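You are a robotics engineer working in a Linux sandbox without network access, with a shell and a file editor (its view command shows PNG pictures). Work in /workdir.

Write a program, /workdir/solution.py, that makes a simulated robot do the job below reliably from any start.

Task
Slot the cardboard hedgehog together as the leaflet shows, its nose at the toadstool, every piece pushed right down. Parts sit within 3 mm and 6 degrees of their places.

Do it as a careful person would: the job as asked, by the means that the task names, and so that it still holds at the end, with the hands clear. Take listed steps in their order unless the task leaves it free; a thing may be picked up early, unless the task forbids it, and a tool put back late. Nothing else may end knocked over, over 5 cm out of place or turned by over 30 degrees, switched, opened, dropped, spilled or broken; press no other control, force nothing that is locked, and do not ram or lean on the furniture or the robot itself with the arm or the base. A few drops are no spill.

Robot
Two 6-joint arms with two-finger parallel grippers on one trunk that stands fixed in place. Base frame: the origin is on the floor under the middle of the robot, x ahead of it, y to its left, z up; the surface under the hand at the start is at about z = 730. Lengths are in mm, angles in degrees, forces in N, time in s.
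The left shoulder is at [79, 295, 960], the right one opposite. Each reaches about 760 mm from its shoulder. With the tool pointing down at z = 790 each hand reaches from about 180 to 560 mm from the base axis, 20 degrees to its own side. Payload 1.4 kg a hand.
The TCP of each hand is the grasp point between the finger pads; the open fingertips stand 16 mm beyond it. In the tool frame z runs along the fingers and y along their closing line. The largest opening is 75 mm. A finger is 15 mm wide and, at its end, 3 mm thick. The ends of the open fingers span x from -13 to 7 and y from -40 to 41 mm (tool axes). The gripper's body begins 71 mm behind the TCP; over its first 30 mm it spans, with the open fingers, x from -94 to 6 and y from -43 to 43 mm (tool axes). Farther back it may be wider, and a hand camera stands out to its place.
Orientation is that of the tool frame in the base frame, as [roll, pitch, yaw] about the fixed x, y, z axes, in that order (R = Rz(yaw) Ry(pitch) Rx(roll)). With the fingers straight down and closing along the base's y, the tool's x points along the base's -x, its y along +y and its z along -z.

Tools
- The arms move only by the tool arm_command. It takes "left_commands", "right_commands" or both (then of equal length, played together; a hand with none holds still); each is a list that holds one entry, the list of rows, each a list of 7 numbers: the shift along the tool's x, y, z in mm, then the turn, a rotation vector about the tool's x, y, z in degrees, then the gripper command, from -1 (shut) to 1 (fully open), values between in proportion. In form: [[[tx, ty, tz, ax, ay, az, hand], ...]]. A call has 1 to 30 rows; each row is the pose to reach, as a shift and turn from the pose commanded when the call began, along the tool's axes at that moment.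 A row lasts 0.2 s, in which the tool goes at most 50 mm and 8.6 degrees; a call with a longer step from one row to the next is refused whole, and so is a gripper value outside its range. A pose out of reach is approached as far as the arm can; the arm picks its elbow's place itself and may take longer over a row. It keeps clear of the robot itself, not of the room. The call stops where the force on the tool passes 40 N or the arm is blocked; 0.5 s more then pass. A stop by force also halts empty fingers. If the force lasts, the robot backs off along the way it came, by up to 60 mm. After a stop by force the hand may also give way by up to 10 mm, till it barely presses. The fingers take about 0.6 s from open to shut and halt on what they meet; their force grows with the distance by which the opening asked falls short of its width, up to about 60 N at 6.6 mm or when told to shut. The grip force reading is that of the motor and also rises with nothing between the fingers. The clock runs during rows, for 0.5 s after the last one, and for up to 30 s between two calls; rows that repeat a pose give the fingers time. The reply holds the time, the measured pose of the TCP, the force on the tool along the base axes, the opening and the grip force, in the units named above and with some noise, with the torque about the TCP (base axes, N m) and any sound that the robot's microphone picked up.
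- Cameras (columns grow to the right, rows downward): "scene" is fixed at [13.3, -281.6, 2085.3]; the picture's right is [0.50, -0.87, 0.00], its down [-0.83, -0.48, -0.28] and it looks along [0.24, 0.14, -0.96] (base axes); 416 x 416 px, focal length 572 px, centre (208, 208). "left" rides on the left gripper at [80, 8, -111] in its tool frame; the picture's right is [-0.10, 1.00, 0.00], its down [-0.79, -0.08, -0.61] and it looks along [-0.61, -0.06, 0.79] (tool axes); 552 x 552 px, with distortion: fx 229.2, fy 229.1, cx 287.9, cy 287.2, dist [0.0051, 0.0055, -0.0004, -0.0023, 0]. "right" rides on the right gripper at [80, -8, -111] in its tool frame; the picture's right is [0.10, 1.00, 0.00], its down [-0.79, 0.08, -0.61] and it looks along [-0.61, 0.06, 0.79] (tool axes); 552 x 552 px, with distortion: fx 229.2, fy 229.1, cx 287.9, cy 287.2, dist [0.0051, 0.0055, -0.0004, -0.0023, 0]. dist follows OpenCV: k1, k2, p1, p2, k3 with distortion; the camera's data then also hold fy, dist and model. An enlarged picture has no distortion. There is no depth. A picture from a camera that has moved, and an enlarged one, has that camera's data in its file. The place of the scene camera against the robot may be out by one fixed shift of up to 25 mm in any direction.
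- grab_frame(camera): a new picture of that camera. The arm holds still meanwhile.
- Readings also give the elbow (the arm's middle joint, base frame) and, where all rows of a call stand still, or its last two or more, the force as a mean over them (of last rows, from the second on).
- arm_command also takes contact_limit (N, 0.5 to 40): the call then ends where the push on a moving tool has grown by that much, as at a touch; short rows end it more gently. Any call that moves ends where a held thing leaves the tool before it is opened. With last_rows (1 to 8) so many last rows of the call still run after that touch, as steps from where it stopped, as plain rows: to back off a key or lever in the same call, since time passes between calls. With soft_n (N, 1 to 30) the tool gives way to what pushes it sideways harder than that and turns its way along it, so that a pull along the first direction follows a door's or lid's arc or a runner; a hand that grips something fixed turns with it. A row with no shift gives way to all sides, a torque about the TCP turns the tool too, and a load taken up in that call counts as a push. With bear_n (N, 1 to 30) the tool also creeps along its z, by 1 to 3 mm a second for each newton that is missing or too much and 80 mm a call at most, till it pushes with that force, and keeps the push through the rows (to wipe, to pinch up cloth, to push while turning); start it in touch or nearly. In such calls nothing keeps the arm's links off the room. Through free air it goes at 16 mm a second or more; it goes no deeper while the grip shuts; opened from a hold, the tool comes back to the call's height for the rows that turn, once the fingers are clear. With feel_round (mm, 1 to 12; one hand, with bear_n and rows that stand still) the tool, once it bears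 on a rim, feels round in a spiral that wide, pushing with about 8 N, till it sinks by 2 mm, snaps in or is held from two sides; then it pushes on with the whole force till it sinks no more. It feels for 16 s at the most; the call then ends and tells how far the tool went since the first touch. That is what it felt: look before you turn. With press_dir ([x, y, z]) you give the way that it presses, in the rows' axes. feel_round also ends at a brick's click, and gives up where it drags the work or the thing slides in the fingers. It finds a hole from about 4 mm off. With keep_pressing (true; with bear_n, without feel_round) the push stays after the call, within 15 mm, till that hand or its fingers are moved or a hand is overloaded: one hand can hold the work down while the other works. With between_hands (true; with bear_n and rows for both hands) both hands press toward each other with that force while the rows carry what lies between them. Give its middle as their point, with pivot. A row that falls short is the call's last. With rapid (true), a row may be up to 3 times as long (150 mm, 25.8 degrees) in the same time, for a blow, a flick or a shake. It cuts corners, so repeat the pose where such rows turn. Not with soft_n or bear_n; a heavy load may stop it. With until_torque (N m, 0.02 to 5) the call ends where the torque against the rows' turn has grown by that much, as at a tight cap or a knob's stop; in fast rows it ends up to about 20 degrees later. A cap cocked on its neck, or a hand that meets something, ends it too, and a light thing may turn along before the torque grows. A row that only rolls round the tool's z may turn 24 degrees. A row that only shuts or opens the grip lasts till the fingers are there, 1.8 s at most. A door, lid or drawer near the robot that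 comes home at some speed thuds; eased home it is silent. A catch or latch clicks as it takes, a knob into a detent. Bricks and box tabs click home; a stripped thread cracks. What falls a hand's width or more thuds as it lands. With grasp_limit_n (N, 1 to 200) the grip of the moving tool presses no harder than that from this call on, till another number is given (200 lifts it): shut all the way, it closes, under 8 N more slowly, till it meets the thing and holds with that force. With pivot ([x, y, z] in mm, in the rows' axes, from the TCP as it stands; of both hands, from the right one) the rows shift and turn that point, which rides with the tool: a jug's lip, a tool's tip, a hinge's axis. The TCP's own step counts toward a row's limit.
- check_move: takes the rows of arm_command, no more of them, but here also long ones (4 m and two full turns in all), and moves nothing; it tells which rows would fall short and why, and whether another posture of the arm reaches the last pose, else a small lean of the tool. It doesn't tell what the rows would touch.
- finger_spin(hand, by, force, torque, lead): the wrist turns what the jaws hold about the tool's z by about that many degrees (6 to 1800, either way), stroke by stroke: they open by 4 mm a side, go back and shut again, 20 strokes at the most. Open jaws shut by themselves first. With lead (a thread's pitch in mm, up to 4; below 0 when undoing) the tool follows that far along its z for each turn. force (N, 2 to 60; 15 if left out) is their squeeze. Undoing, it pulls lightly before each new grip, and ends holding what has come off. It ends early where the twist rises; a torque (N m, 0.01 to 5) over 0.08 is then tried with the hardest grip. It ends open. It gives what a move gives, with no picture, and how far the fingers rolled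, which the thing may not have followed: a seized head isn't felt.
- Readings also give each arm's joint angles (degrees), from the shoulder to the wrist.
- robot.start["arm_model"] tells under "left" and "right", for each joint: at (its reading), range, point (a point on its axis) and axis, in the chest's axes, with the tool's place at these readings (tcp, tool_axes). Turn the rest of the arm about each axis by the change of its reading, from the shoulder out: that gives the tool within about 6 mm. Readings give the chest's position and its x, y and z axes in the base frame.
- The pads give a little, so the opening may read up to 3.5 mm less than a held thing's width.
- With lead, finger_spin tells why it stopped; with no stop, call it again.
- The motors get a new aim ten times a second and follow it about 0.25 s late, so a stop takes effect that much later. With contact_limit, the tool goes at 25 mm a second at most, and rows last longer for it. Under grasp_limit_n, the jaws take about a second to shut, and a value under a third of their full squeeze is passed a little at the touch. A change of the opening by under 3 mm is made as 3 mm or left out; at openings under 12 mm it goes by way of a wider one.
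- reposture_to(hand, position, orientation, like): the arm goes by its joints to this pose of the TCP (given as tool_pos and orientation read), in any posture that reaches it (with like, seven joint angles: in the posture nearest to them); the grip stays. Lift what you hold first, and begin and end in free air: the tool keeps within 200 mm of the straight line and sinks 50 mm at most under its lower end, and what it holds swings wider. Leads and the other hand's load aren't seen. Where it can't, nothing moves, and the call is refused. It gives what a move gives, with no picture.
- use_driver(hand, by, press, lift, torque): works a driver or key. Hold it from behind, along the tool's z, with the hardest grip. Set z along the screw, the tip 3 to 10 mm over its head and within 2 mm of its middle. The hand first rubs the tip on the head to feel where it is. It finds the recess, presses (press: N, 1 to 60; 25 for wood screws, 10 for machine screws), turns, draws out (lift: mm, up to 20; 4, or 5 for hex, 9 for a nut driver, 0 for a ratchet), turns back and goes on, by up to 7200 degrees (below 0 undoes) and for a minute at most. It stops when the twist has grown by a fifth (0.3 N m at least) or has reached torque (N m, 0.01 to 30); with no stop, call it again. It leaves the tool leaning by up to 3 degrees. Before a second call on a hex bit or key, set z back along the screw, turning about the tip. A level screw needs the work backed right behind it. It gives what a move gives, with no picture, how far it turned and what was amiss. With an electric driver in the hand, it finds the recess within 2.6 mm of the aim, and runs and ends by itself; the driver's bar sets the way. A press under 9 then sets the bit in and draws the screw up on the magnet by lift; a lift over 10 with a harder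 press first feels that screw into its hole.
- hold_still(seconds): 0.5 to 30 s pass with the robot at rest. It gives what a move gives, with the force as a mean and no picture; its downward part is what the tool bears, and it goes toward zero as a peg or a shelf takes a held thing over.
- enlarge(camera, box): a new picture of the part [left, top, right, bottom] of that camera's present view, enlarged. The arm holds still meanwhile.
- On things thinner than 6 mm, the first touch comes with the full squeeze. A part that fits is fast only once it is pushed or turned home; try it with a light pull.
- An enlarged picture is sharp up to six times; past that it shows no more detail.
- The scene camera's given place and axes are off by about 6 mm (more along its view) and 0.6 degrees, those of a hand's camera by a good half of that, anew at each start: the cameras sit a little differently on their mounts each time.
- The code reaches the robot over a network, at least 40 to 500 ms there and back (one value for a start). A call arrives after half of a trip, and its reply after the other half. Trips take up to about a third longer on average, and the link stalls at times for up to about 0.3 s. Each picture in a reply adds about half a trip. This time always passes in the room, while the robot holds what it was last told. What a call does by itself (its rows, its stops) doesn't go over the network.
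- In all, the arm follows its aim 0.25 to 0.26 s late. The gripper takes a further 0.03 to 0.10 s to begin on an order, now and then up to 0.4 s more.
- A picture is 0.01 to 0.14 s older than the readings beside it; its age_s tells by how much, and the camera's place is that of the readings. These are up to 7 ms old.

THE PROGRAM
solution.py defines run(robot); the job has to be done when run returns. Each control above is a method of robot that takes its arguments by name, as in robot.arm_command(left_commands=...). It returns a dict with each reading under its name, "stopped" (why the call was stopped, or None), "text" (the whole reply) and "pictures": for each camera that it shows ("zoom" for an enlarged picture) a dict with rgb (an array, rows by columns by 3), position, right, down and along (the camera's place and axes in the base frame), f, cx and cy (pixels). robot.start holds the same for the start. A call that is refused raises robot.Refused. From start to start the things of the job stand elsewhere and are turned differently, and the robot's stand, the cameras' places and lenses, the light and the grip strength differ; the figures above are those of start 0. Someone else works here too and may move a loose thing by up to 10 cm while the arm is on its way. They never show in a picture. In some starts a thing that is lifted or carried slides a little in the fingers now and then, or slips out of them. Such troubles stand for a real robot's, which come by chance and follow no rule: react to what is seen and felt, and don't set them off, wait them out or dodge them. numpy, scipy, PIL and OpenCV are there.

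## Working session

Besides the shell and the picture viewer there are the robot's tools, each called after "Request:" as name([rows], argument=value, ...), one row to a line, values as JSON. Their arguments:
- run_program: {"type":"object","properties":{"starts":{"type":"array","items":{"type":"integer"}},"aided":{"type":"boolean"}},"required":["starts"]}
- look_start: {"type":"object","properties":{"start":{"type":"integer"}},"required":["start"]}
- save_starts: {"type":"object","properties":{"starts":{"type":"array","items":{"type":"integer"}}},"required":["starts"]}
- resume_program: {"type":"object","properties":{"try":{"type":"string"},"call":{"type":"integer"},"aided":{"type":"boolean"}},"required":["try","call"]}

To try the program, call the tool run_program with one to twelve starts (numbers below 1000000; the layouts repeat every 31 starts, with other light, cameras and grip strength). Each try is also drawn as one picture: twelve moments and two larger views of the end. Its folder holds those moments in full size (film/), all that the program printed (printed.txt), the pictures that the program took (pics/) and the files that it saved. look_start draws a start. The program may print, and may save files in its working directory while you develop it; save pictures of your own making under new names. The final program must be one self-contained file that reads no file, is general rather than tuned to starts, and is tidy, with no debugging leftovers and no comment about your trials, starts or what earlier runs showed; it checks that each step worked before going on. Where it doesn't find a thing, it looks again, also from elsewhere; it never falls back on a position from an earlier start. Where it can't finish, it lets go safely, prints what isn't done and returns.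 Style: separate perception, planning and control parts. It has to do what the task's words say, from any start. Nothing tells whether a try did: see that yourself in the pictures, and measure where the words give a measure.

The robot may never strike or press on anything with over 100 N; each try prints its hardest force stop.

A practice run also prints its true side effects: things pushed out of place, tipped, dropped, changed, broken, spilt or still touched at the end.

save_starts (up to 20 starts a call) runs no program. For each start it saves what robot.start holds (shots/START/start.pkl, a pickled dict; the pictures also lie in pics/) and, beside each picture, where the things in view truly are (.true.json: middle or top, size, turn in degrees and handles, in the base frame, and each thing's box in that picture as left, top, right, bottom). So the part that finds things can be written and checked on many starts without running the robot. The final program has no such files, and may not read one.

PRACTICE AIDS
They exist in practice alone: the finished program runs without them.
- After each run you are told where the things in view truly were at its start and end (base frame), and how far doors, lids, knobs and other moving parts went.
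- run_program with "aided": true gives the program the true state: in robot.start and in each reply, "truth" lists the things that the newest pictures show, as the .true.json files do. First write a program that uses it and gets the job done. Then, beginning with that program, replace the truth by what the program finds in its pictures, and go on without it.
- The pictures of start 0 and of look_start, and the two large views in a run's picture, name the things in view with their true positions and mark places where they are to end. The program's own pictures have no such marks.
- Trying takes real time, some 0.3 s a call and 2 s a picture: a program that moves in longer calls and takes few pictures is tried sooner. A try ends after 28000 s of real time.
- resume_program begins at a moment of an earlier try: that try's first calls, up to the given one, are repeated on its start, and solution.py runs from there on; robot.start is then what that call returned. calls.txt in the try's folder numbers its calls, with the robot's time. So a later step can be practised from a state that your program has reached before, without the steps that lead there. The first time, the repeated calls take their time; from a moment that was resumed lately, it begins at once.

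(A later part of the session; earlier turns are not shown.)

```bash
cd /workdir; cat dev/c1_geom.py dev/c2_kit.py dev/c4_plan.py
```

```text
"""Slots the cardboard hedgehog together on its plinth, in the order of the leaflet.

Lengths are in mm, angles in degrees, forces in N. Poses are 4x4 matrices in the kit frame: its
origin lies on the mat under the middle of the plinth, y points to the nose and z up.
"""
from collections import namedtuple
from itertools import permutations

import cv2
import numpy as np
from scipy.ndimage import gaussian_filter1d
from scipy.optimize import linear_sum_assignment
from scipy.spatial.transform import Rotation

# ======================================================================================
# Geometry
# ======================================================================================


def turn(vector):
    """The rotation matrix of a rotation vector."""
    return cv2.Rodrigues(np.radians(np.asarray(vector, float)))[0]


def turn_of(matrix):
    """The rotation vector of a rotation matrix, or of each in a stack."""
    return Rotation.from_matrix(matrix.reshape(-1, 3, 3)).as_rotvec(degrees=True).reshape(matrix.shape[:-1])


def pose(position=(0, 0, 0), rotation=(0, 0, 0)):
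    """A pose from a position and a rotation vector or matrix."""
    rotation = np.asarray(rotation, float)
    result = np.eye(4)
    result[:3, :3] = turn(rotation) if rotation.ndim == 1 else rotation
    result[:3, 3] = position
    return result


def squared_up(matrix):
    """The rotation nearest to a matrix of rounded numbers."""
    u, _, v = np.linalg.svd(np.asarray(matrix, float))
    return u @ v


def inverse(a):
    return pose(-a[:3, :3].T @ a[:3, 3], a[:3, :3].T)


def carry(a, points):
    """Points taken from a pose's frame to the outer one; a stack of poses gives a stack of point sets."""
    shift = a[:3, 3] if a.ndim == 2 else a[..., None, :3, 3]
    return np.asarray(points, float) @ np.swapaxes(a[..., :3, :3], -1, -2) + shift


def nudged(a, step):
    """The pose shifted and turned about its own origin, along the outer frame's axes."""
    return pose(a[:3, 3] + step[:3], turn(step[3:]) @ a[:3, :3])


def raised(a, height):
    return pose((0, 0, height)) @ a


def gap(a, b):
    """The step with which nudged() takes a to b; either may be a stack of poses."""
    rotation = b[..., :3, :3] @ np.swapaxes(a[..., :3, :3], -1, -2)
    return np.concatenate([b[..., :3, 3] - a[..., :3, 3], turn_of(rotation)], -1)


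def between(a, b, share):
    return nudged(a, gap(a, b) * share)


def samples(a, b, spacing, margin):
    """Points along the line from a to b, and its direction at each."""
    a, b = np.asarray(a, float), np.asarray(b, float)
    length = np.linalg.norm(b - a)
    margin = min(margin, 0.35 * length)
    count = max(1, round((length - 2 * margin) / spacing))
    along = margin + (np.arange(count) + 0.5) / count * (length - 2 * margin)
    direction = (b - a) / length
    return a + along[:, None] * direction, np.tile(direction, (count, 1))


def joined(parts):
    return tuple(np.concatenate(column) for column in zip(*parts))


def loop_samples(corners, spacing, margin):
    return joined([samples(a, b, spacing, margin) for a, b in zip(corners, np.roll(corners, -1, 0))])


def rectangle(x, y, half_x, half_y, z):
    return np.array([[x - half_x, y - half_y, z], [x + half_x, y - half_y, z],
                     [x + half_x, y + half_y, z], [x - half_x, y + half_y, z]], float)


class Chain:
    """The kinematics of one arm in the base frame. Joint angles and poses may come in stacks."""

    def __init__(self, start, side):
        model = start["arm_model"][side]
        self.used = [i for i, axis in enumerate(model["axis"]) if np.linalg.norm(axis) > 0.5]
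        chest = pose(start["chest position"], squared_up(np.transpose(start["chest axes"])))
        self.home = np.array(model["at"])[self.used]
        self.limits = np.array(model["range"])[self.used]
        self.tool = chest @ pose(model["tcp"], squared_up(np.transpose(model["tool_axes"])))
        self.points = carry(chest, np.array(model["point"])[self.used])
        axes = np.array(model["axis"])[self.used] @ chest[:3, :3].T
        self.axes = axes / np.linalg.norm(axes, axis=1)[:, None]
        self.twists = np.zeros((6, 4, 4))
        for twist, axis, point in zip(self.twists, self.axes, self.points):
            twist[:3, :3], twist[:3, 3] = np.cross(np.eye(3), axis), np.cross(point, axis)

    def links(self, joints):
        """The tool's pose, and each joint's axis and a point on it."""
        angles = np.radians(joints - self.home)[..., None, None]
        motions = np.eye(4) + np.sin(angles) * self.twists + (1 - np.cos(angles)) * (self.twists @ self.twists)
        for k in range(1, 6):
            motions[..., k, :, :] = motions[..., k - 1, :, :] @ motions[..., k, :, :]
        axes = (motions[..., :3, :3] @ self.axes[..., None])[..., 0]
        points = (motions[..., :3, :3] @ self.points[..., None])[..., 0] + motions[..., :3, 3]
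        return motions[..., 5, :, :] @ self.tool, axes, points

    def forward(self, joints):
        """The tool's pose, and how it moves for a degree of each joint."""
        tool, axes, points = self.links(joints)
        shifts = np.radians(np.cross(axes, tool[..., None, :3, 3] - points))
        return tool, np.swapaxes(np.concatenate([shifts, axes], -1), -1, -2)

    def solve(self, goal, joints, limits):
        """The joint angles within limits that come nearest to a pose, and by how much they miss it."""
        weight = np.array([1, 1, 1, 3, 3, 3.0])
        joints = np.broadcast_to(joints, goal.shape[:-2] + (6,))
        for _ in range(25):
            tool, jacobian = self.forward(joints)
            miss = gap(tool, goal) * weight
            if np.abs(miss).max() < 0.005:
                break
            jacobian = jacobian * weight[:, None]
            pull = (miss[..., None, :] @ jacobian)[..., 0, :]
            stuck = ((joints <= limits[:, 0]) & (pull < 0)) | ((joints >= limits[:, 1]) & (pull > 0))
            damping = np.eye(6) * (0.02 + 1e4 * stuck[..., None])
            step = np.linalg.solve(np.swapaxes(jacobian, -1, -2) @ jacobian + damping, pull[..., None])[..., 0]
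            step *= 20 / np.maximum(np.abs(step).max(-1, keepdims=True), 20)
            joints = np.clip(joints + step, limits[:, 0], limits[:, 1])
        return joints, np.abs(miss).max(-1)
# ======================================================================================
# The kit: shapes of the pieces and where the leaflet puts them
# ======================================================================================

CARD = 5.0
PLINTH_TOP = 18.0
RIB_SLOTS = [80.5 - 23 * k for k in range(9)]
LEG_SLOTS = [46.0, -69.0]
NOSE_SLOT = 123.0
FLANK_SIDE = 11.0
TOADSTOOL_SLOT = (-46.0, 112.0)
FINGER_FACE = 6.5
FINGER_OUTLINE = [(1.0, 12.3), (2.3, 12.3), (7.3, -14.5), (17.9, -40)]


class Slab:
    """A flat shape: an outline in its x-z plane, counter-clockwise, with a thickness along its y."""

    def __init__(self, outline, thickness=CARD):
        self.outline = np.array(outline, float)
        self.half = thickness / 2
        (left, bottom), (right, top) = self.outline.min(0), self.outline.max(0)
        self.low, self.high = np.array([left, -self.half, bottom]), np.array([right, self.half, top])
        self._corner = np.array([left, bottom]) - 15
        mask = np.zeros(np.ceil([2 * (top - bottom) + 60, 2 * (right - left) + 60]).astype(int), np.uint8)
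        cv2.fillPoly(mask, [np.round((self.outline - self._corner) * 32).astype(np.int32)], 1, shift=4)
        self._distance = (cv2.distanceTransform(1 - mask, cv2.DIST_L2, 5) - cv2.distanceTransform(mask, cv2.DIST_L2, 5)) / 2

    def beside(self, points):
        """How far points lie outside the outline (negative inside), exact up to 15 mm."""
        return read_at(self._distance, (points[..., ::2] - self._corner) * 2)

    def distance(self, points):
        return np.maximum(self.beside(points), np.abs(points[..., 1]) - self.half)

    def rim_points(self, spacing):
        """Points around the outline, in the middle plane."""
        corners = np.insert(self.outline, 1, 0, axis=1)
        return np.r_[corners, loop_samples(corners, spacing, 0)[0]]

    def face_points(self, spacing, margin):
        """A lattice of points in the middle plane, at least 'margin' inside the outline."""
        x, z = np.meshgrid(np.arange(self.low[0], self.high[0], spacing), np.arange(self.low[2], self.high[2], spacing))
        points = np.stack([x.ravel(), 0 * x.ravel(), z.ravel()], 1)
        return points[self.beside(points) < -margin]


def block(length, thickness, height):
    return Slab([(-length / 2, 0), (length / 2, 0), (length / 2, height), (-length / 2, height)], thickness)


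def slot(x, mouth, end):
    """The corners of a slot with a flared mouth, for an outline that runs counter-clockwise."""
    way = np.sign(end - mouth)
    side = [(5.0, mouth), (2.8, mouth + 4.2 * way), (2.8, end)]
    return [(x - way * dx, z) for dx, z in side] + [(x + way * dx, z) for dx, z in side[::-1]]


def mirrored(half):
    return list(half) + [(-x, z) for x, z in half[::-1] if x > 0]


def arc(x, z, radius, angles):
    return [(x + radius * np.cos(a), z + radius * np.sin(a)) for a in np.radians(angles)]


def rib(radius, notch=()):
    spines = [arc(0, 4, radius - 11 * (k % 2), [10 * k])[0] for k in range(9)]
    return Slab(mirrored(slot(FLANK_SIDE, 0, 16) + [(radius - 10, 0)] + spines + list(notch or [(0, radius - 7)])))


SHAPES = {
    "leg arch": Slab(mirrored([(10, 26), (16, 11), (20, 11), (20, 3.5), (22.2, 0), (37.8, 0), (40, 3.5), (40, 11),
                               (44, 11), (42, 33), (26, 57)] + slot(FLANK_SIDE, 57, 45))),
    "flank": Slab([(-104, 0)] + slot(LEG_SLOTS[1], 0, 12) + slot(LEG_SLOTS[0], 0, 12) + [(100, 0), (134, 16), (134, 26)]
                  + slot(NOSE_SLOT, 26, 18) + [(110, 26), (90, 46)] + [c for y in RIB_SLOTS for c in slot(y, 46, 32)]
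                  + [(-111, 46), (-120, 36), (-120, 14)]),
    "brown rib": rib(74, notch=[(2.8, 69), (2.8, 57)]),
    "red rib": rib(66),
    "orange rib": rib(58),
    "yellow rib": rib(50),
    "nose": Slab(mirrored(slot(FLANK_SIDE, 0, 11) + [(20, 0), (22, 15), (17, 29), (7, 35)])),
    "ears": Slab(mirrored(slot(FLANK_SIDE, 0, 14) + [(24, 0), (28, 22)] + arc(21, 41, 10, np.linspace(-80, 188, 13)))),
    "toadstool": Slab(mirrored([(4.4, 0), (7, 3.5), (7, 11), (9, 11), (6, 33)] + arc(0, 33, 19, np.linspace(0, 90, 7))[:-1] + [(0, 52)])),
    "apple": Slab(mirrored(slot(11.5, 0, 10) + [(21, 0), (21, 6)] + [(28 * x, 27 + 30 * z) for x, z in arc(0, 0, 1, range(-30, 76, 15))]
                           + [(2, 56), (2, 66)])),
}
COLOURS = {"leg arch": (119, 102, 73), "flank": (92, 84, 62), "brown rib": (66, 50, 35), "red rib": (96, 36, 29),
           "orange rib": (123, 71, 29), "yellow rib": (93, 75, 23), "nose": (40, 40, 37), "ears": (102, 65, 68),
           "toadstool": (100, 48, 41), "apple": (41, 66, 34)}

PLINTH = block(130, 270, PLINTH_TOP)
PLINTH_EDGES = joined([loop_samples(rectangle(0, 0, 65, 135, PLINTH_TOP), 3.5, 10),
                       loop_samples(rectangle(*TOADSTOOL_SLOT, 2.8, 7.25, PLINTH_TOP)[::-1], 2.2, 1.3)]
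                      + [loop_samples(rectangle(x, y, 10.25, 2.8, PLINTH_TOP)[::-1], 2.2, 1.3)
                         for x in (-30, 30) for y in LEG_SLOTS])
MESH = 20
GRID = joined([samples((x, y, 0.2), (x + dx, y + dy, 0.2), 5.5, 2) for x in range(-260, 141, MESH)
               for y in range(-400, 401, MESH) for dx, dy in ((MESH, 0), (0, MESH))])


def unblocked(eye, points, blockers, margin):
    """Which points the eye sees past the blockers, (slab, pose) pairs grown by a margin."""
    free = np.ones(len(points), bool)
    for slab, place in blockers:
        back = inverse(place)
        origin = carry(back, eye)
        rays = carry(back, points) - origin
        rays[np.abs(rays) < 1e-9] = 1e-9
        grown = np.array([margin, max(margin, 0.2 - slab.half), margin])
        a, b = (slab.low - grown - origin) / rays, (slab.high + grown - origin) / rays
        enter, leave = np.maximum(np.minimum(a, b).max(1), 0), np.minimum(np.maximum(a, b).min(1), 1)
        hit = np.flatnonzero((leave > enter) & free)
        if len(hit):
            shares = enter[hit, None] + (leave - enter)[hit, None] * np.linspace(0, 1, 16)
            free[hit] = slab.beside(origin + shares[..., None] * rays[hit, None]).min(1) > margin
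    return free


def hand_parts(hand, opening):
    """The gripper as slabs: layers of the two wedge-shaped fingers, and the body."""
    parts = [(slab, hand @ pose((0, sign * (opening / 2 + y), 0))) for slab, y in FINGER_LAYERS for sign in (1, -1)]
    return parts + [(HAND_BODY, hand)]


def finger_layer(inner, outer, tip):
    return Slab([(7, -72), (7, tip), (tip - 22, tip), (-62, -40), (-62, -72)], outer - inner), (inner + outer) / 2


FINGER_LAYERS = [finger_layer(0, 4, 16), finger_layer(4, 7.5, 4), finger_layer(7.5, 13, -13),
                 finger_layer(13, 21, -26), finger_layer(21, 33, -40)]
HAND_BODY = Slab([(8, -135), (8, -66), (-94, -66), (-94, -135)], 104)



def hand_points(opening):
    """Points all over the fingers, the gripper's body and the camera."""
    points = []
    for z in np.arange(16, -70, -4.0):
        outer = np.interp(-z, [-16, 9, 19, 31, 45, 70], [3, 7, 12, 18, 27, 36])
        for x in np.linspace(max(z - 22, -62), 7, 4 + int(16 - z) // 6):
            points += [(x, sign * (opening / 2 + y), z) for sign in (1, -1) for y in (0, outer)]
    for slab in (HAND_BODY, HAND_CAMERA):
        lattice = np.stack(np.meshgrid(*np.linspace(slab.low, slab.high, 8).T), -1).reshape(-1, 3)
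        points += list(lattice[((lattice == slab.low) | (lattice == slab.high)).any(1)])
    return np.array(points)


DECK = (block(344, 1000, 372), pose((0, 0, 500)))
HAND_CAMERA = Slab([(104, -150), (104, -94), (8, -94), (8, -150)], 64)
HOLDERS = {name: block({"leg arch": 80, "flank": 180}.get(name, min(60, 2 * shape.high[0] - 8)), 18, 13)
           for name, shape in SHAPES.items()}

Seat = namedtuple("Seat", "name pose depth")


def seat(name, x, y, z, depth, yaw=0):
    """A piece's place in the hedgehog, and how deep it has to be pushed down to get there."""
    return Seat(name, pose((x, y, z), (0, 0, yaw)), depth)


LEAFLET = ([[seat("leg arch", 0, y, 7, 11) for y in LEG_SLOTS],
            [seat("flank", x, 0, 40, 24, 90) for x in (FLANK_SIDE, -FLANK_SIDE)]]
           + [[seat(colour + " rib", 0, RIB_SLOTS[k], 56, 30) for k in (4 - out, 5 + out)]
              for out, colour in enumerate(("brown", "red", "orange", "yellow"))]
           + [[seat("nose", 0, NOSE_SLOT, 47, 19)], [seat("ears", 0, RIB_SLOTS[0], 58, 28)],
              [seat("toadstool", *TOADSTOOL_SLOT, 7, 11, 90)], [seat("apple", 0, -23, 103, 26, 90)]])

# ======================================================================================
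# Planning
# ======================================================================================

DOWN = np.diag([-1.0, 1, -1])
PAD = np.array([(x, 0, z) for x in (-4.5, 0.5, 5.5) for z in (15, 11, 7, 4)])
OPEN_TO_TAKE, OPEN_TO_LEAVE = 22.0, 12.0
FAR = 15.0

Plan = namedtuple("Plan", "score piece seat arm grip")


def facing(position, yaw=0.0, tilt=0.0):
    """A hand that points down, tilted forward by 'tilt' towards the heading 'yaw'."""
    return pose(position, turn((0, 0, yaw)) @ turn((0, -tilt, 0)) @ DOWN)


def clearance(points, things):
    """How far each set of points in a stack keeps from the mat, the leaflet behind it and the things, up to FAR."""
    result = np.minimum(np.minimum(points[..., 2], 115 - 0.9 * points[..., 0] + 0.42 * points[..., 2]), FAR)
    flat, nearest = points.reshape(-1, 3), result.reshape(-1)
    for slab, place in things:
        corners = carry(place, np.stack(np.meshgrid(*zip(slab.low - FAR, slab.high + FAR)), -1).reshape(-1, 3))
        near = np.flatnonzero(flat[:, 2] < corners[:, 2].max())
        near = near[((flat[near] > corners.min(0)) & (flat[near] < corners.max(0))).all(1)]
        nearest[near] = np.minimum(nearest[near], slab.distance(carry(inverse(place), flat[near])))
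    return result.min(-1)


def arms_gap(arm, joints, other, other_joints):
    """For each posture of one arm, the least distance to any of the other arm's postures."""
    (a, a_radii), (b, b_radii) = arm.balls(joints), other.balls(other_joints)
    b, b_radii = b.reshape(-1, 3), np.tile(b_radii, b.size // 3 // len(b_radii))
    return (np.linalg.norm(a[..., None, :] - b, axis=-1) - a_radii[:, None] - b_radii).min((-1, -2))


def grips_on(shape, tilts):
    """Hand poses in a piece's frame with the pads just fully on its faces, and how awkward each is."""
    middle = shape.face_points(2, 0).mean(0)
    offsets = np.array([0, -1, 1, -2, 2, -3, 3]) * (4 if shape.high[0] < 100 else 14)
    depths = np.arange(-140.0, 10)
    grips, costs = [], []
    for yaw in (0, 180):
        for tilt in tilts:
            through = facing(middle, yaw, tilt)
            for offset in offsets:
                pads = PAD + np.stack([0 * depths + offset, 0 * depths, depths], 1)[:, None]
                covered = (shape.beside(carry(through, pads)) < -0.3).all(1)
                if covered.any():
                    grips.append(through @ pose((offset, 0, depths[covered.argmax()] + 1)))
                    aside = abs(carry(grips[-1], PAD.mean(0))[0] - middle[0])
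                    costs.append(0.04 * abs(tilt - 10) + 6 * aside / shape.high[0])
    return np.array(grips), np.array(costs)


def plan_fitting(piece, seat, plinth, arms, things):
    """The best arm and grip to take a piece from where it stands to a seat, either way round if it is symmetric."""
    grips, costs = grips_on(piece.shape, range(-20, 56, 5))
    room_to_take = clearance(carry(piece.pose @ grips, hand_points(OPEN_TO_TAKE)), things)
    ways = [seat] if seat.name == "flank" else [seat, seat._replace(pose=seat.pose @ pose(rotation=(0, 0, 180)))]
    plans = [Plan(-np.inf, piece, seat, None, None)]
    for way in ways:
        target = plinth @ way.pose
        room = np.minimum(room_to_take, clearance(carry(target @ grips, hand_points(OPEN_TO_LEAVE)), things))
        usable = np.flatnonzero(room > 0.5)
        stations = [piece.pose, raised(piece.pose, 35), target, raised(target, seat.depth + 15)]
        swing = np.linalg.norm(gap(piece.pose, target)[3:])
        for arm in arms if len(usable) else ():
            ease = arm.posture(np.array(stations)[:, None] @ grips[usable])[1].min(0)
            across = max(0, -arm.outward * (arm.calibration.kit @ piece.pose)[1, 3])
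            score = np.minimum(ease, 15) + ease / 50 + 2 * np.minimum(room[usable], 3.5) - costs[usable] - swing / 90 - across / 40
            plans.append(Plan(score.max(), piece, way, arm, grips[usable[score.argmax()]]))
    return max(plans, key=lambda plan: plan.score)


def plan_step(pieces, seats, arms, scene):
    """Shares out the pieces of one step of the leaflet among its seats."""
    table = {}
    for k, seat in enumerate(seats):
        earlier = [(SHAPES[s.name], scene.plinth @ s.pose) for s in seats[:k]]
        for piece in pieces:
            table[piece, k] = plan_fitting(piece, seat, scene.plinth, arms, scene.things(but=piece) + earlier)
    choices = [[table[piece, k] for k, piece in enumerate(order)] for order in permutations(pieces, min(len(pieces), len(seats)))]
    return max(choices, key=lambda plans: min(p.score for p in plans) + 0.1 * sum(p.score for p in plans))


def joint_path(corners, spacing=3.0):
    """Postures in even steps from the first corner through the others."""
    path = [corners[0]]
    for a, b in zip(corners, corners[1:]):
        count = int(np.ceil(np.abs(b - a).max() / spacing))
        path += [a + (b - a) * k / count for k in range(1, count + 1)]


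def plan_route(arm, goal, body, things, other):
    """A way through joint space to the posture 'goal' that keeps the points 'body', which ride on the hand,
    clear of the things, and the arm clear of the other one. None if there is no such way."""
    ends = np.array([arm.joints, goal])
    hands = arm.hand_at(ends)
    end_room = clearance(carry(hands, body), things)
    least_gap = min(25, arms_gap(arm, ends, other, other.joints).min() - 5)
    best = None
    for height in [-np.inf, *range(90, 331, 30)]:
        lifts = np.maximum(height - hands[:, 2, 3], 0)
        above = arm.posture(np.array([raised(hand, lift) for hand, lift in zip(hands, lifts)]), ends)[0]
        path = joint_path([ends[0], *above, goal], 1.5)
        along = arm.hand_at(path)
        apart = np.linalg.norm(along[:, None, :2, 3] - hands[:, :2, 3], axis=-1)
        wanted = np.minimum(FAR - 1, (end_room - 1.5 + 0.2 * apart).min(1))
        lack = max((wanted - clearance(carry(along, body), things)).max(), least_gap - arms_gap(arm, path, other, other.joints).min())
        if lack <= 0:
            return path
        if lack < 6 and (best is None or lack < best[0]):
            best = lack, path


def looking_at(point, heading, elevation, distance):
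    """The hand whose camera sees a point in the clear part of its picture, beside the fingers."""
    hand = facing((0, 0, 0), heading, 90 - elevation - 12)
    sight = turn((0, 0, heading)) @ turn((0, elevation, 0))[:, 0]
    hand[:3, 3] = point - distance * sight - hand[:3, :3] @ (80, 0, -111)
    return hand


def plan_overview(arm, point, elevation):
    """The posture from which an arm looks down on a point, as nearly at the given elevation as it can."""
    options = [(heading, elevation + steeper, distance) for heading in range(-45, 46, 15)
               for steeper in (6, 0, -6, -12, -18) for distance in (370, 330)]
    postures, ease = arm.posture(np.array([looking_at(np.asarray(point, float), *option) for option in options]))
    cost = np.abs(np.array(options) - (0, elevation, 370)) @ [0.02, 0.1, 0.01]
    return postures[(np.minimum(ease, 5) - cost).argmax()]


def plan_posts(arm, subjects, things, other, other_postures):
    """Postures from which an arm sees the faces of the subjects, (shape, pose, blockers), the best first."""
    middle = np.mean([carry(place, (shape.low + shape.high) / 2) for shape, place, _ in subjects], 0)
    hands = np.array([looking_at(middle, heading, elevation, distance)
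                      for heading in range(-120, 121, 15) for elevation in (35, 45, 55) for distance in (270, 350)])
    postures, ease = arm.posture(hands)
    room = arms_gap(arm, postures, other, other_postures)
    usable = (ease > 5) & (room > 20) & (hands[:, 2, 3] > 150)
    posts = []
    for hand, posture, free in zip(hands[usable], postures[usable], room[usable]):
        if clearance(carry(hand, hand_points(0)), things) < FAR:
            continue
        eye = carry(hand, (80, 0, -111))
        worth = []
        for shape, place, blockers in subjects:
            local = carry(inverse(place), eye)
            rim = shape.rim_points(8) + (0, np.sign(local[1]) * shape.half, 0)
            slant = abs(local[1]) / np.linalg.norm(local)
            worth.append(np.sqrt(unblocked(eye, carry(place, rim), blockers, 0.5).mean()) * min(slant, 0.6) / 0.6)
        cost = np.linalg.norm(eye - middle) / 1500 + np.abs(posture - arm.joints).max() / 600 + max(60 - free, 0) / 200
        posts.append((min(worth) + 0.3 * np.mean(worth) - cost, posture))
    return [posture for _, posture in sorted(posts, key=lambda post: -post[0])]
```

```bash
cd /workdir; cat dev/c5_arm.py dev/c7_run.py dev/h.py dev/t3.py dev/mk.sh dev/res.sh
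```

```text
# ======================================================================================
# Control: one arm
# ======================================================================================


class Trouble(Exception):
    """A step did not work."""


class Calibration:
    """Where an arm's camera truly is in the kit frame at given motor angles. The unknowns are the
    joints' offsets, the camera's seat and the kit's place; every located picture refines them."""
    SPREAD = np.array([2.5] * 6 + [4, 4, 4, 0.5, 0.5, 0.5, 25, 25, 8, 0.2, 0.2, 4])

    def __init__(self, chain, seat, kit):
        self.chain, self.nominal_seat, self.nominal_kit = chain, seat, kit
        self.sightings = []
        self.values, self.covariance = np.zeros(18), np.diag(self.SPREAD ** 2)
        self.offsets, self.seat, self.kit = self.unpacked(self.values)

    def unpacked(self, values):
        return values[:6], nudged(self.nominal_seat, values[6:12]), nudged(self.nominal_kit, values[12:])

    def camera(self, joints):
        return inverse(self.kit) @ self.chain.links(joints + self.offsets)[0] @ self.seat

    def joints(self, camera, near, limits):
        """The motor angles that put the camera at a pose, and by how much they miss it."""
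        joints, miss = self.chain.solve(self.kit @ camera @ inverse(self.seat), near + self.offsets, limits + self.offsets[:, None])
        return joints - self.offsets, miss

    def model(self, values, postures):
        offsets, seat, kit = self.unpacked(values)
        return inverse(kit) @ self.chain.links(postures + offsets)[0] @ seat

    def learn(self, joints, camera):
        """Refits the model, and lets the camera's seat take up what is left over at this posture."""
        self.sightings = [s for s in self.sightings if np.abs(s[0] - joints).max() > 6][-19:] + [(joints, camera)]
        postures, cameras = map(np.array, zip(*self.sightings))
        self.values, _, self.covariance = robust_fit(
            lambda values: (gap(self.model(values, postures), cameras) * [1, 1, 1, 5, 5, 5]).ravel(),
            18, 2.0, self.SPREAD, self.values, rounds=3)
        self.offsets, self.seat, self.kit = self.unpacked(self.values)
        self.seat = self.seat @ inverse(self.camera(joints)) @ camera

    def doubt(self, joints):
        """By how many mm what the camera sees at this posture may be out of place."""
        postures = np.array([self.sightings[-1][0], joints])
        back = np.linalg.inv(self.model(self.values, postures))
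        spots = np.array([carry(back @ self.model(self.values + error, postures), [(0, -130, 270)])
                          for error in np.linalg.cholesky(self.covariance).T])
        return 3 + 1.5 * np.linalg.norm(spots[:, 1] - spots[:, 0])


class Arm:
    """Moves an arm's hand to poses in the kit frame, and takes its pictures."""
    STIFFNESS = np.radians([80, 80, 80, 10, 10, 10]) * 1000
    FRICTION = np.array([0.17, 0.2, 0.1, 0.1, 0.15, 0.15])
    PLAY = 0.1
    STRAIGHT_ELBOW = 22.0

    def __init__(self, robot, side, kit):
        self.robot, self.side = robot, side
        self.chain = Chain(robot.start, side)
        self.limits = self.chain.limits + [2, -2]
        self.limits[2, 0] = self.STRAIGHT_ELBOW
        self.heading, self.bias, self.slack = np.zeros(6), np.zeros(6), 0.0
        self.note(robot.start)
        self.aim, self.width = self.joints, self.opening
        self.lens = View(robot.start["pictures"][side])
        self.mount = inverse(self.tool) @ self.lens.reported
        self.outward = 1 if side == "left" else -1
        self.parking = np.array([-5.0 * self.outward, 0, 105, 60, 90, 0])
        self.calibration = Calibration(self.chain, self.mount, kit)
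        self.fingers = inverse(self.mount)

    def note(self, reply):
        """Takes in the readings; those of the tool's pose are finer than those of the joints."""
        rotation = Rotation.from_euler("xyz", reply[self.side + "_orientation"], degrees=True).as_matrix()
        self.tool = pose(reply[self.side + "_tool_pos"], rotation)
        rough = np.array(reply[self.side + "_joint angles"])[self.chain.used]
        self.joints = self.chain.solve(self.tool, rough, self.chain.limits + [-5, 5])[0]
        self.joints[0] += self.slack
        self.opening = reply[self.side + "_opening"]
        self.force = reply[self.side + "_wrist_force"]

    def hand_at(self, joints):
        return self.calibration.camera(joints) @ self.fingers

    @property
    def hand(self):
        return self.hand_at(self.joints)

    def posture(self, hands, near=None):
        """The joint angles for hand poses, and how well they keep from the limits (negative: out of reach).
        A nearly straight elbow counts most, because the hand then follows the motors poorly."""
        if near is None:
            towards = (self.calibration.kit @ hands)[..., :3, 3] - self.chain.points[0]
            near = np.tile([0.0, 40, 80, 45, 90, 0], hands.shape[:-2] + (1,))
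            near[..., 0] = -np.degrees(np.arctan2(towards[..., 1], towards[..., 0]))
        joints, miss = self.calibration.joints(hands @ inverse(self.fingers), near, self.limits)
        unsure = 2 * self.calibration.offsets
        above = (joints - self.limits[:, 0] + np.minimum(unsure, 0)) * (1, 1, 0.3, 1, 1, 1)
        below = self.limits[:, 1] - joints - np.maximum(unsure, 0)
        return joints, np.maximum(np.minimum(above, below).min(-1), 0) - miss

    def balls(self, joints):
        """Spheres that cover the arm in the base frame: centres and radii."""
        tool, _, points = self.chain.links(joints)
        shoulder, elbow, wrist = (points[..., k, None, :] for k in (1, 2, 3))
        shares = np.linspace(0.2, 1, 5)[:, None]
        hand = carry(tool, [(-44, 0, -165), (-44, 0, -100), (65, 0, -120), (-18, 0, -38), (0, 0, 0)])
        centres = np.concatenate([shoulder + shares * (elbow - shoulder), elbow + shares * (wrist - elbow), hand], -2)
        return centres, np.array([45] * 10 + [50, 68, 48, 45, 20])

    def play(self, aims, widths=None):
        """Sends the motors through postures, one for each row, with the fingers at the widths."""
        widths = np.broadcast_to(np.minimum(self.width if widths is None else widths, 75), len(aims))
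        for first in range(0, len(aims), 30):
            part, openings = np.array(aims[first:first + 30]), widths[first:first + 30]
            steps = inverse(self.chain.links(self.aim)[0]) @ self.chain.links(part)[0]
            rows = np.c_[steps[:, :3, 3], turn_of(steps[:, :3, :3]), openings / 37.5 - 1]
            try:
                reply = self.robot.arm_command(**{self.side + "_commands": [rows.tolist()]})
            except self.robot.Refused as reason:
                raise Trouble(f"a move of the {self.side} arm was refused: {reason}") from reason
            self.note(reply)
            self.aim, self.width = part[-1], openings[-1]
            LOG('     J', self.side[0], len(part), self.joints.round(1), (self.aim - self.joints).round(1), np.round(self.force))
            if reply["stopped"] or np.abs(self.aim - self.joints).max() > 9:
                LOG('STOPPED', reply["stopped"], (self.aim - self.joints).round(1))
                self.aim = self.joints
                raise Trouble(f"the {self.side} arm was stopped")

    def follow(self, postures, width=None, bends=None, rest=1):
        """Goes through postures, each aimed a little beyond to overcome the joints' friction.
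        What a move without load falls short is added to the aims that follow."""
        aims = []
        for step, posture in zip(np.diff([self.joints, *postures], axis=0), postures):
            self.heading = np.clip(self.heading + 16 * step, -1, 1)
            self.slack = np.clip(self.slack - step[0], -self.PLAY, self.PLAY)
            aims.append(posture + self.bias + self.heading * self.FRICTION)
        aims = list(np.array(aims) + (0 if bends is None else bends))
        self.play(self.within_row_limits(aims) + aims[-1:] * rest, width)
        if bends is None:
            if np.abs(self.aim - self.bias - self.joints).max() > 1:
                self.play([self.aim] * 3)
            self.bias = np.clip(0.9 * self.bias + 0.4 * np.clip(postures[-1] - self.joints, -0.6, 0.6), -1.5, 1.5)

    def within_row_limits(self, aims):
        rows, last = [], self.aim
        for aim in aims:
            step = gap(*self.chain.links(np.array([last, aim]))[0])
            count = int(max(np.linalg.norm(step[:3]) / 42, np.linalg.norm(step[3:]) / 7.5)) + 1
            rows += [last + (aim - last) * k / count for k in range(1, count + 1)]
            last = aim
        return rows

    def trace(self, hands, forces=None, point=None, width=None, rest=1):
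        """Takes the hand through poses. It pushes with the forces, through a point fixed to the hand."""
        hands = np.array(hands)
        postures, ease = self.posture(hands, self.joints)
        if ease.min() < -3:
            raise Trouble(f"the {self.side} arm can't reach far enough")
        bends = None
        if forces is not None:
            to_base = self.calibration.kit[:3, :3].T
            forces, levers = np.array(forces, float) @ to_base, hands[:, :3, :3] @ point @ to_base
            wrenches = np.c_[np.degrees(forces), np.cross(levers, forces)]
            bends = (wrenches[:, None] @ self.chain.forward(postures)[1])[:, 0] / self.STIFFNESS
        self.follow(postures, width, bends, rest)

    def move(self, goal, pace=25.0, width=None, rest=1):
        """Moves the hand in a straight line, by 'pace' mm a row."""
        start = self.hand
        step = gap(start, goal)
        count = int(max(np.linalg.norm(step[:3]) / pace, np.linalg.norm(step[3:]) / 6)) + 1
        self.trace([between(start, goal, k / count) for k in range(1, count + 1)], width=width, rest=rest)

    def travel(self, path, width=None):
        """Runs along a planned route, slowly at both ends."""
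        steps = gap(*(self.hand_at(part) for part in (path[:-1], path[1:])))
        length = np.r_[0, np.cumsum(np.maximum(np.linalg.norm(steps[:, :3], axis=1), 5 * np.linalg.norm(steps[:, 3:], axis=1)) + 1e-6)]
        shares = np.linspace(0, 1, int(length[-1] / 22) + 3)[1:]
        marks = length[-1] * (shares - 0.7 * np.sin(2 * np.pi * shares) / (2 * np.pi))
        self.follow(np.stack([np.interp(marks, length, column) for column in path.T], 1), width)

    def grip(self, width):
        self.play([self.aim] * 5, width)

    def pinch(self):
        """Shuts the fingers in stages, so that the arm has time to centre itself on the card."""
        self.play([self.aim] * 8, [15, 11.5, 8, 4.5, 0, 0, 0, 0])

    @property
    def holds_card(self):
        return self.width == 0 and 2.5 < self.opening < 6.5

    def shift_frame(self, origin):
        """Starts the calibration afresh, in a kit frame that stands at the pose 'origin' in the present one."""
        self.calibration = Calibration(self.chain, self.mount, self.calibration.kit @ origin)

    def picture(self, focus=None):
        """A picture, enlarged on the points 'focus' if given, with the camera's pose as the calibration has it."""
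        if focus is None:
            view = View(self.robot.grab_frame(camera=self.side)["pictures"][self.side])
        else:
            pixels, ahead = self.lens.project(focus, self.calibration.camera(self.joints))
            pixels = np.clip(pixels[ahead], 0, self.lens.size)
            half = np.clip(np.ptp(pixels, axis=0).max() / 2 + 12, 46, 170)
            middle = np.clip((pixels.min(0) + pixels.max(0)) / 2, half, self.lens.size - half)
            view = View(self.robot.enlarge(camera=self.side, box=np.r_[middle - half, middle + half].tolist())["pictures"]["zoom"])
        view.pose = self.calibration.camera(self.joints)
        return view



def run(robot):
    builder = Builder(robot)
    try:
        builder.get_ready()
        for seats in LEAFLET:
            for k in range(len(seats)):
                builder.fill(seats[k:])
    except Trouble as trouble:
        print(f"Stopped, because {trouble}.")
    try:
        builder.withdraw()
    except Trouble as trouble:
        print(f"The hands are not parked, because {trouble}.")
    missing = builder.scene.missing()
    print("Not fitted: " + ", ".join(missing) if missing else "The hedgehog is complete.")
import pickle, glob, os, time, sys
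np.set_printoptions(suppress=True,linewidth=170)
class Tap:
    def __init__(s,robot,n=0): s.r=robot; s.n=n; s.start=robot.start; s.Refused=robot.Refused
    def __getattr__(s,name):
        if name.startswith('__') or name=='r': raise AttributeError(name)
        f=getattr(s.r,name)
        def g(**k):
            s.n+=1
            return f(**k)
        return g
    def __getstate__(s): return dict(n=s.n)
def checkpoint(name,tap,state):
    import copyreg
    for c in list(globals().values()):
        if isinstance(c,type) and c.__module__==Tap.__module__: pass
    class P(pickle.Pickler):
        def persistent_id(self,o):
            if isinstance(o,type) and globals().get(o.__name__) is o: return ('cls',o.__name__)
            if isinstance(o,Slab):
                for k,v in SHAPES.items():
                    if v is o: return ('shape',k)
    P(open(f'ck_{name}.pkl','wb')).dump((tap,state)); LOG('CK',name,'call',tap.n)
def restore(robot,path):
    class U(pickle.Unpickler):
        def persistent_load(self,p): return globals()[p[1]] if p[0]=='cls' else SHAPES[p[1]]
    tap,state=U(open(path,'rb')).load(); tap.r=robot; tap.start=robot.start; tap.Refused=robot.Refused
    return tap,state
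OUT={}
def keep(name,v,extra=None):
    OUT[name]=dict(rgb=v.rgb.astype(np.uint8),pose=v.pose,focal=v.focal,centre=v.centre,dist=v.distortion,extra=extra)
def plain(o):
    if isinstance(o,Slab): return ('slab',o.outline,o.half*2)
    if isinstance(o,dict): return {k:plain(v) for k,v in o.items()}
    if isinstance(o,(list,tuple)): return [plain(v) for v in o]
    return o
def dump(): pickle.dump(plain(OUT),open('out.pkl','wb'))
View0={}
def watch(o,point,size):
    px=View0[o.side].project(np.array(point))[0]; h=size*229/np.linalg.norm(point-View0[o.side].pose[:3,3])/2
    return o.zoom([px[0]-h,px[1]-h,px[0]+h,px[1]+h])
KP=np.radians([80,80,80,10,10,10])*1000
def give(a,q,hand,point,force):
    tool,J=a.chain.forward(q)
    M=np.cross(np.asarray(point)-hand[:3,3],force)
    return (np.degrees(J[:3].T@np.asarray(force,float))+J[3:].T@M)/KP
_LF=[]
def LOG(*a):
    if not _LF: _LF.append(open('log.txt','w'))
    print(*[str(x).replace('np.int64','').replace('np.float64','') for x in a],file=_LF[0],flush=True)

_run=run
_fill=Builder.fill
def _f(self,seats):
    checkpoint(str(sum(p.seated for p in self.scene.pieces)),self.arms[0].robot,self)
    return _fill(self,seats)
Builder.fill=_f
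def run(robot):
  try:
    if RESUME:
        robot,b=restore(robot,RESUME)
        todo=[seats[k:] for seats in LEAFLET for k in range(len(seats))]
        for seats in todo[sum(p.seated for p in b.scene.pieces):LAST]: b.fill(seats)
        b.withdraw()
    else: _run(Tap(robot))
  finally:
    dump(); sys.stdout.flush()
RESUME=None
LAST=99
#!/bin/bash
cd /workdir; cat dev/c[0-9]_*.py "$@" > solution.py; python3 -m py_compile solution.py
#!/bin/bash
# usage: res.sh run ck last
cd /workdir; dev/mk.sh dev/h.py dev/t3.py; echo "RESUME='/workdir/runs/$1/ck_$2.pkl'; LAST=$3" >> solution.py; grep "CK $2 " runs/$1/log.txt
```

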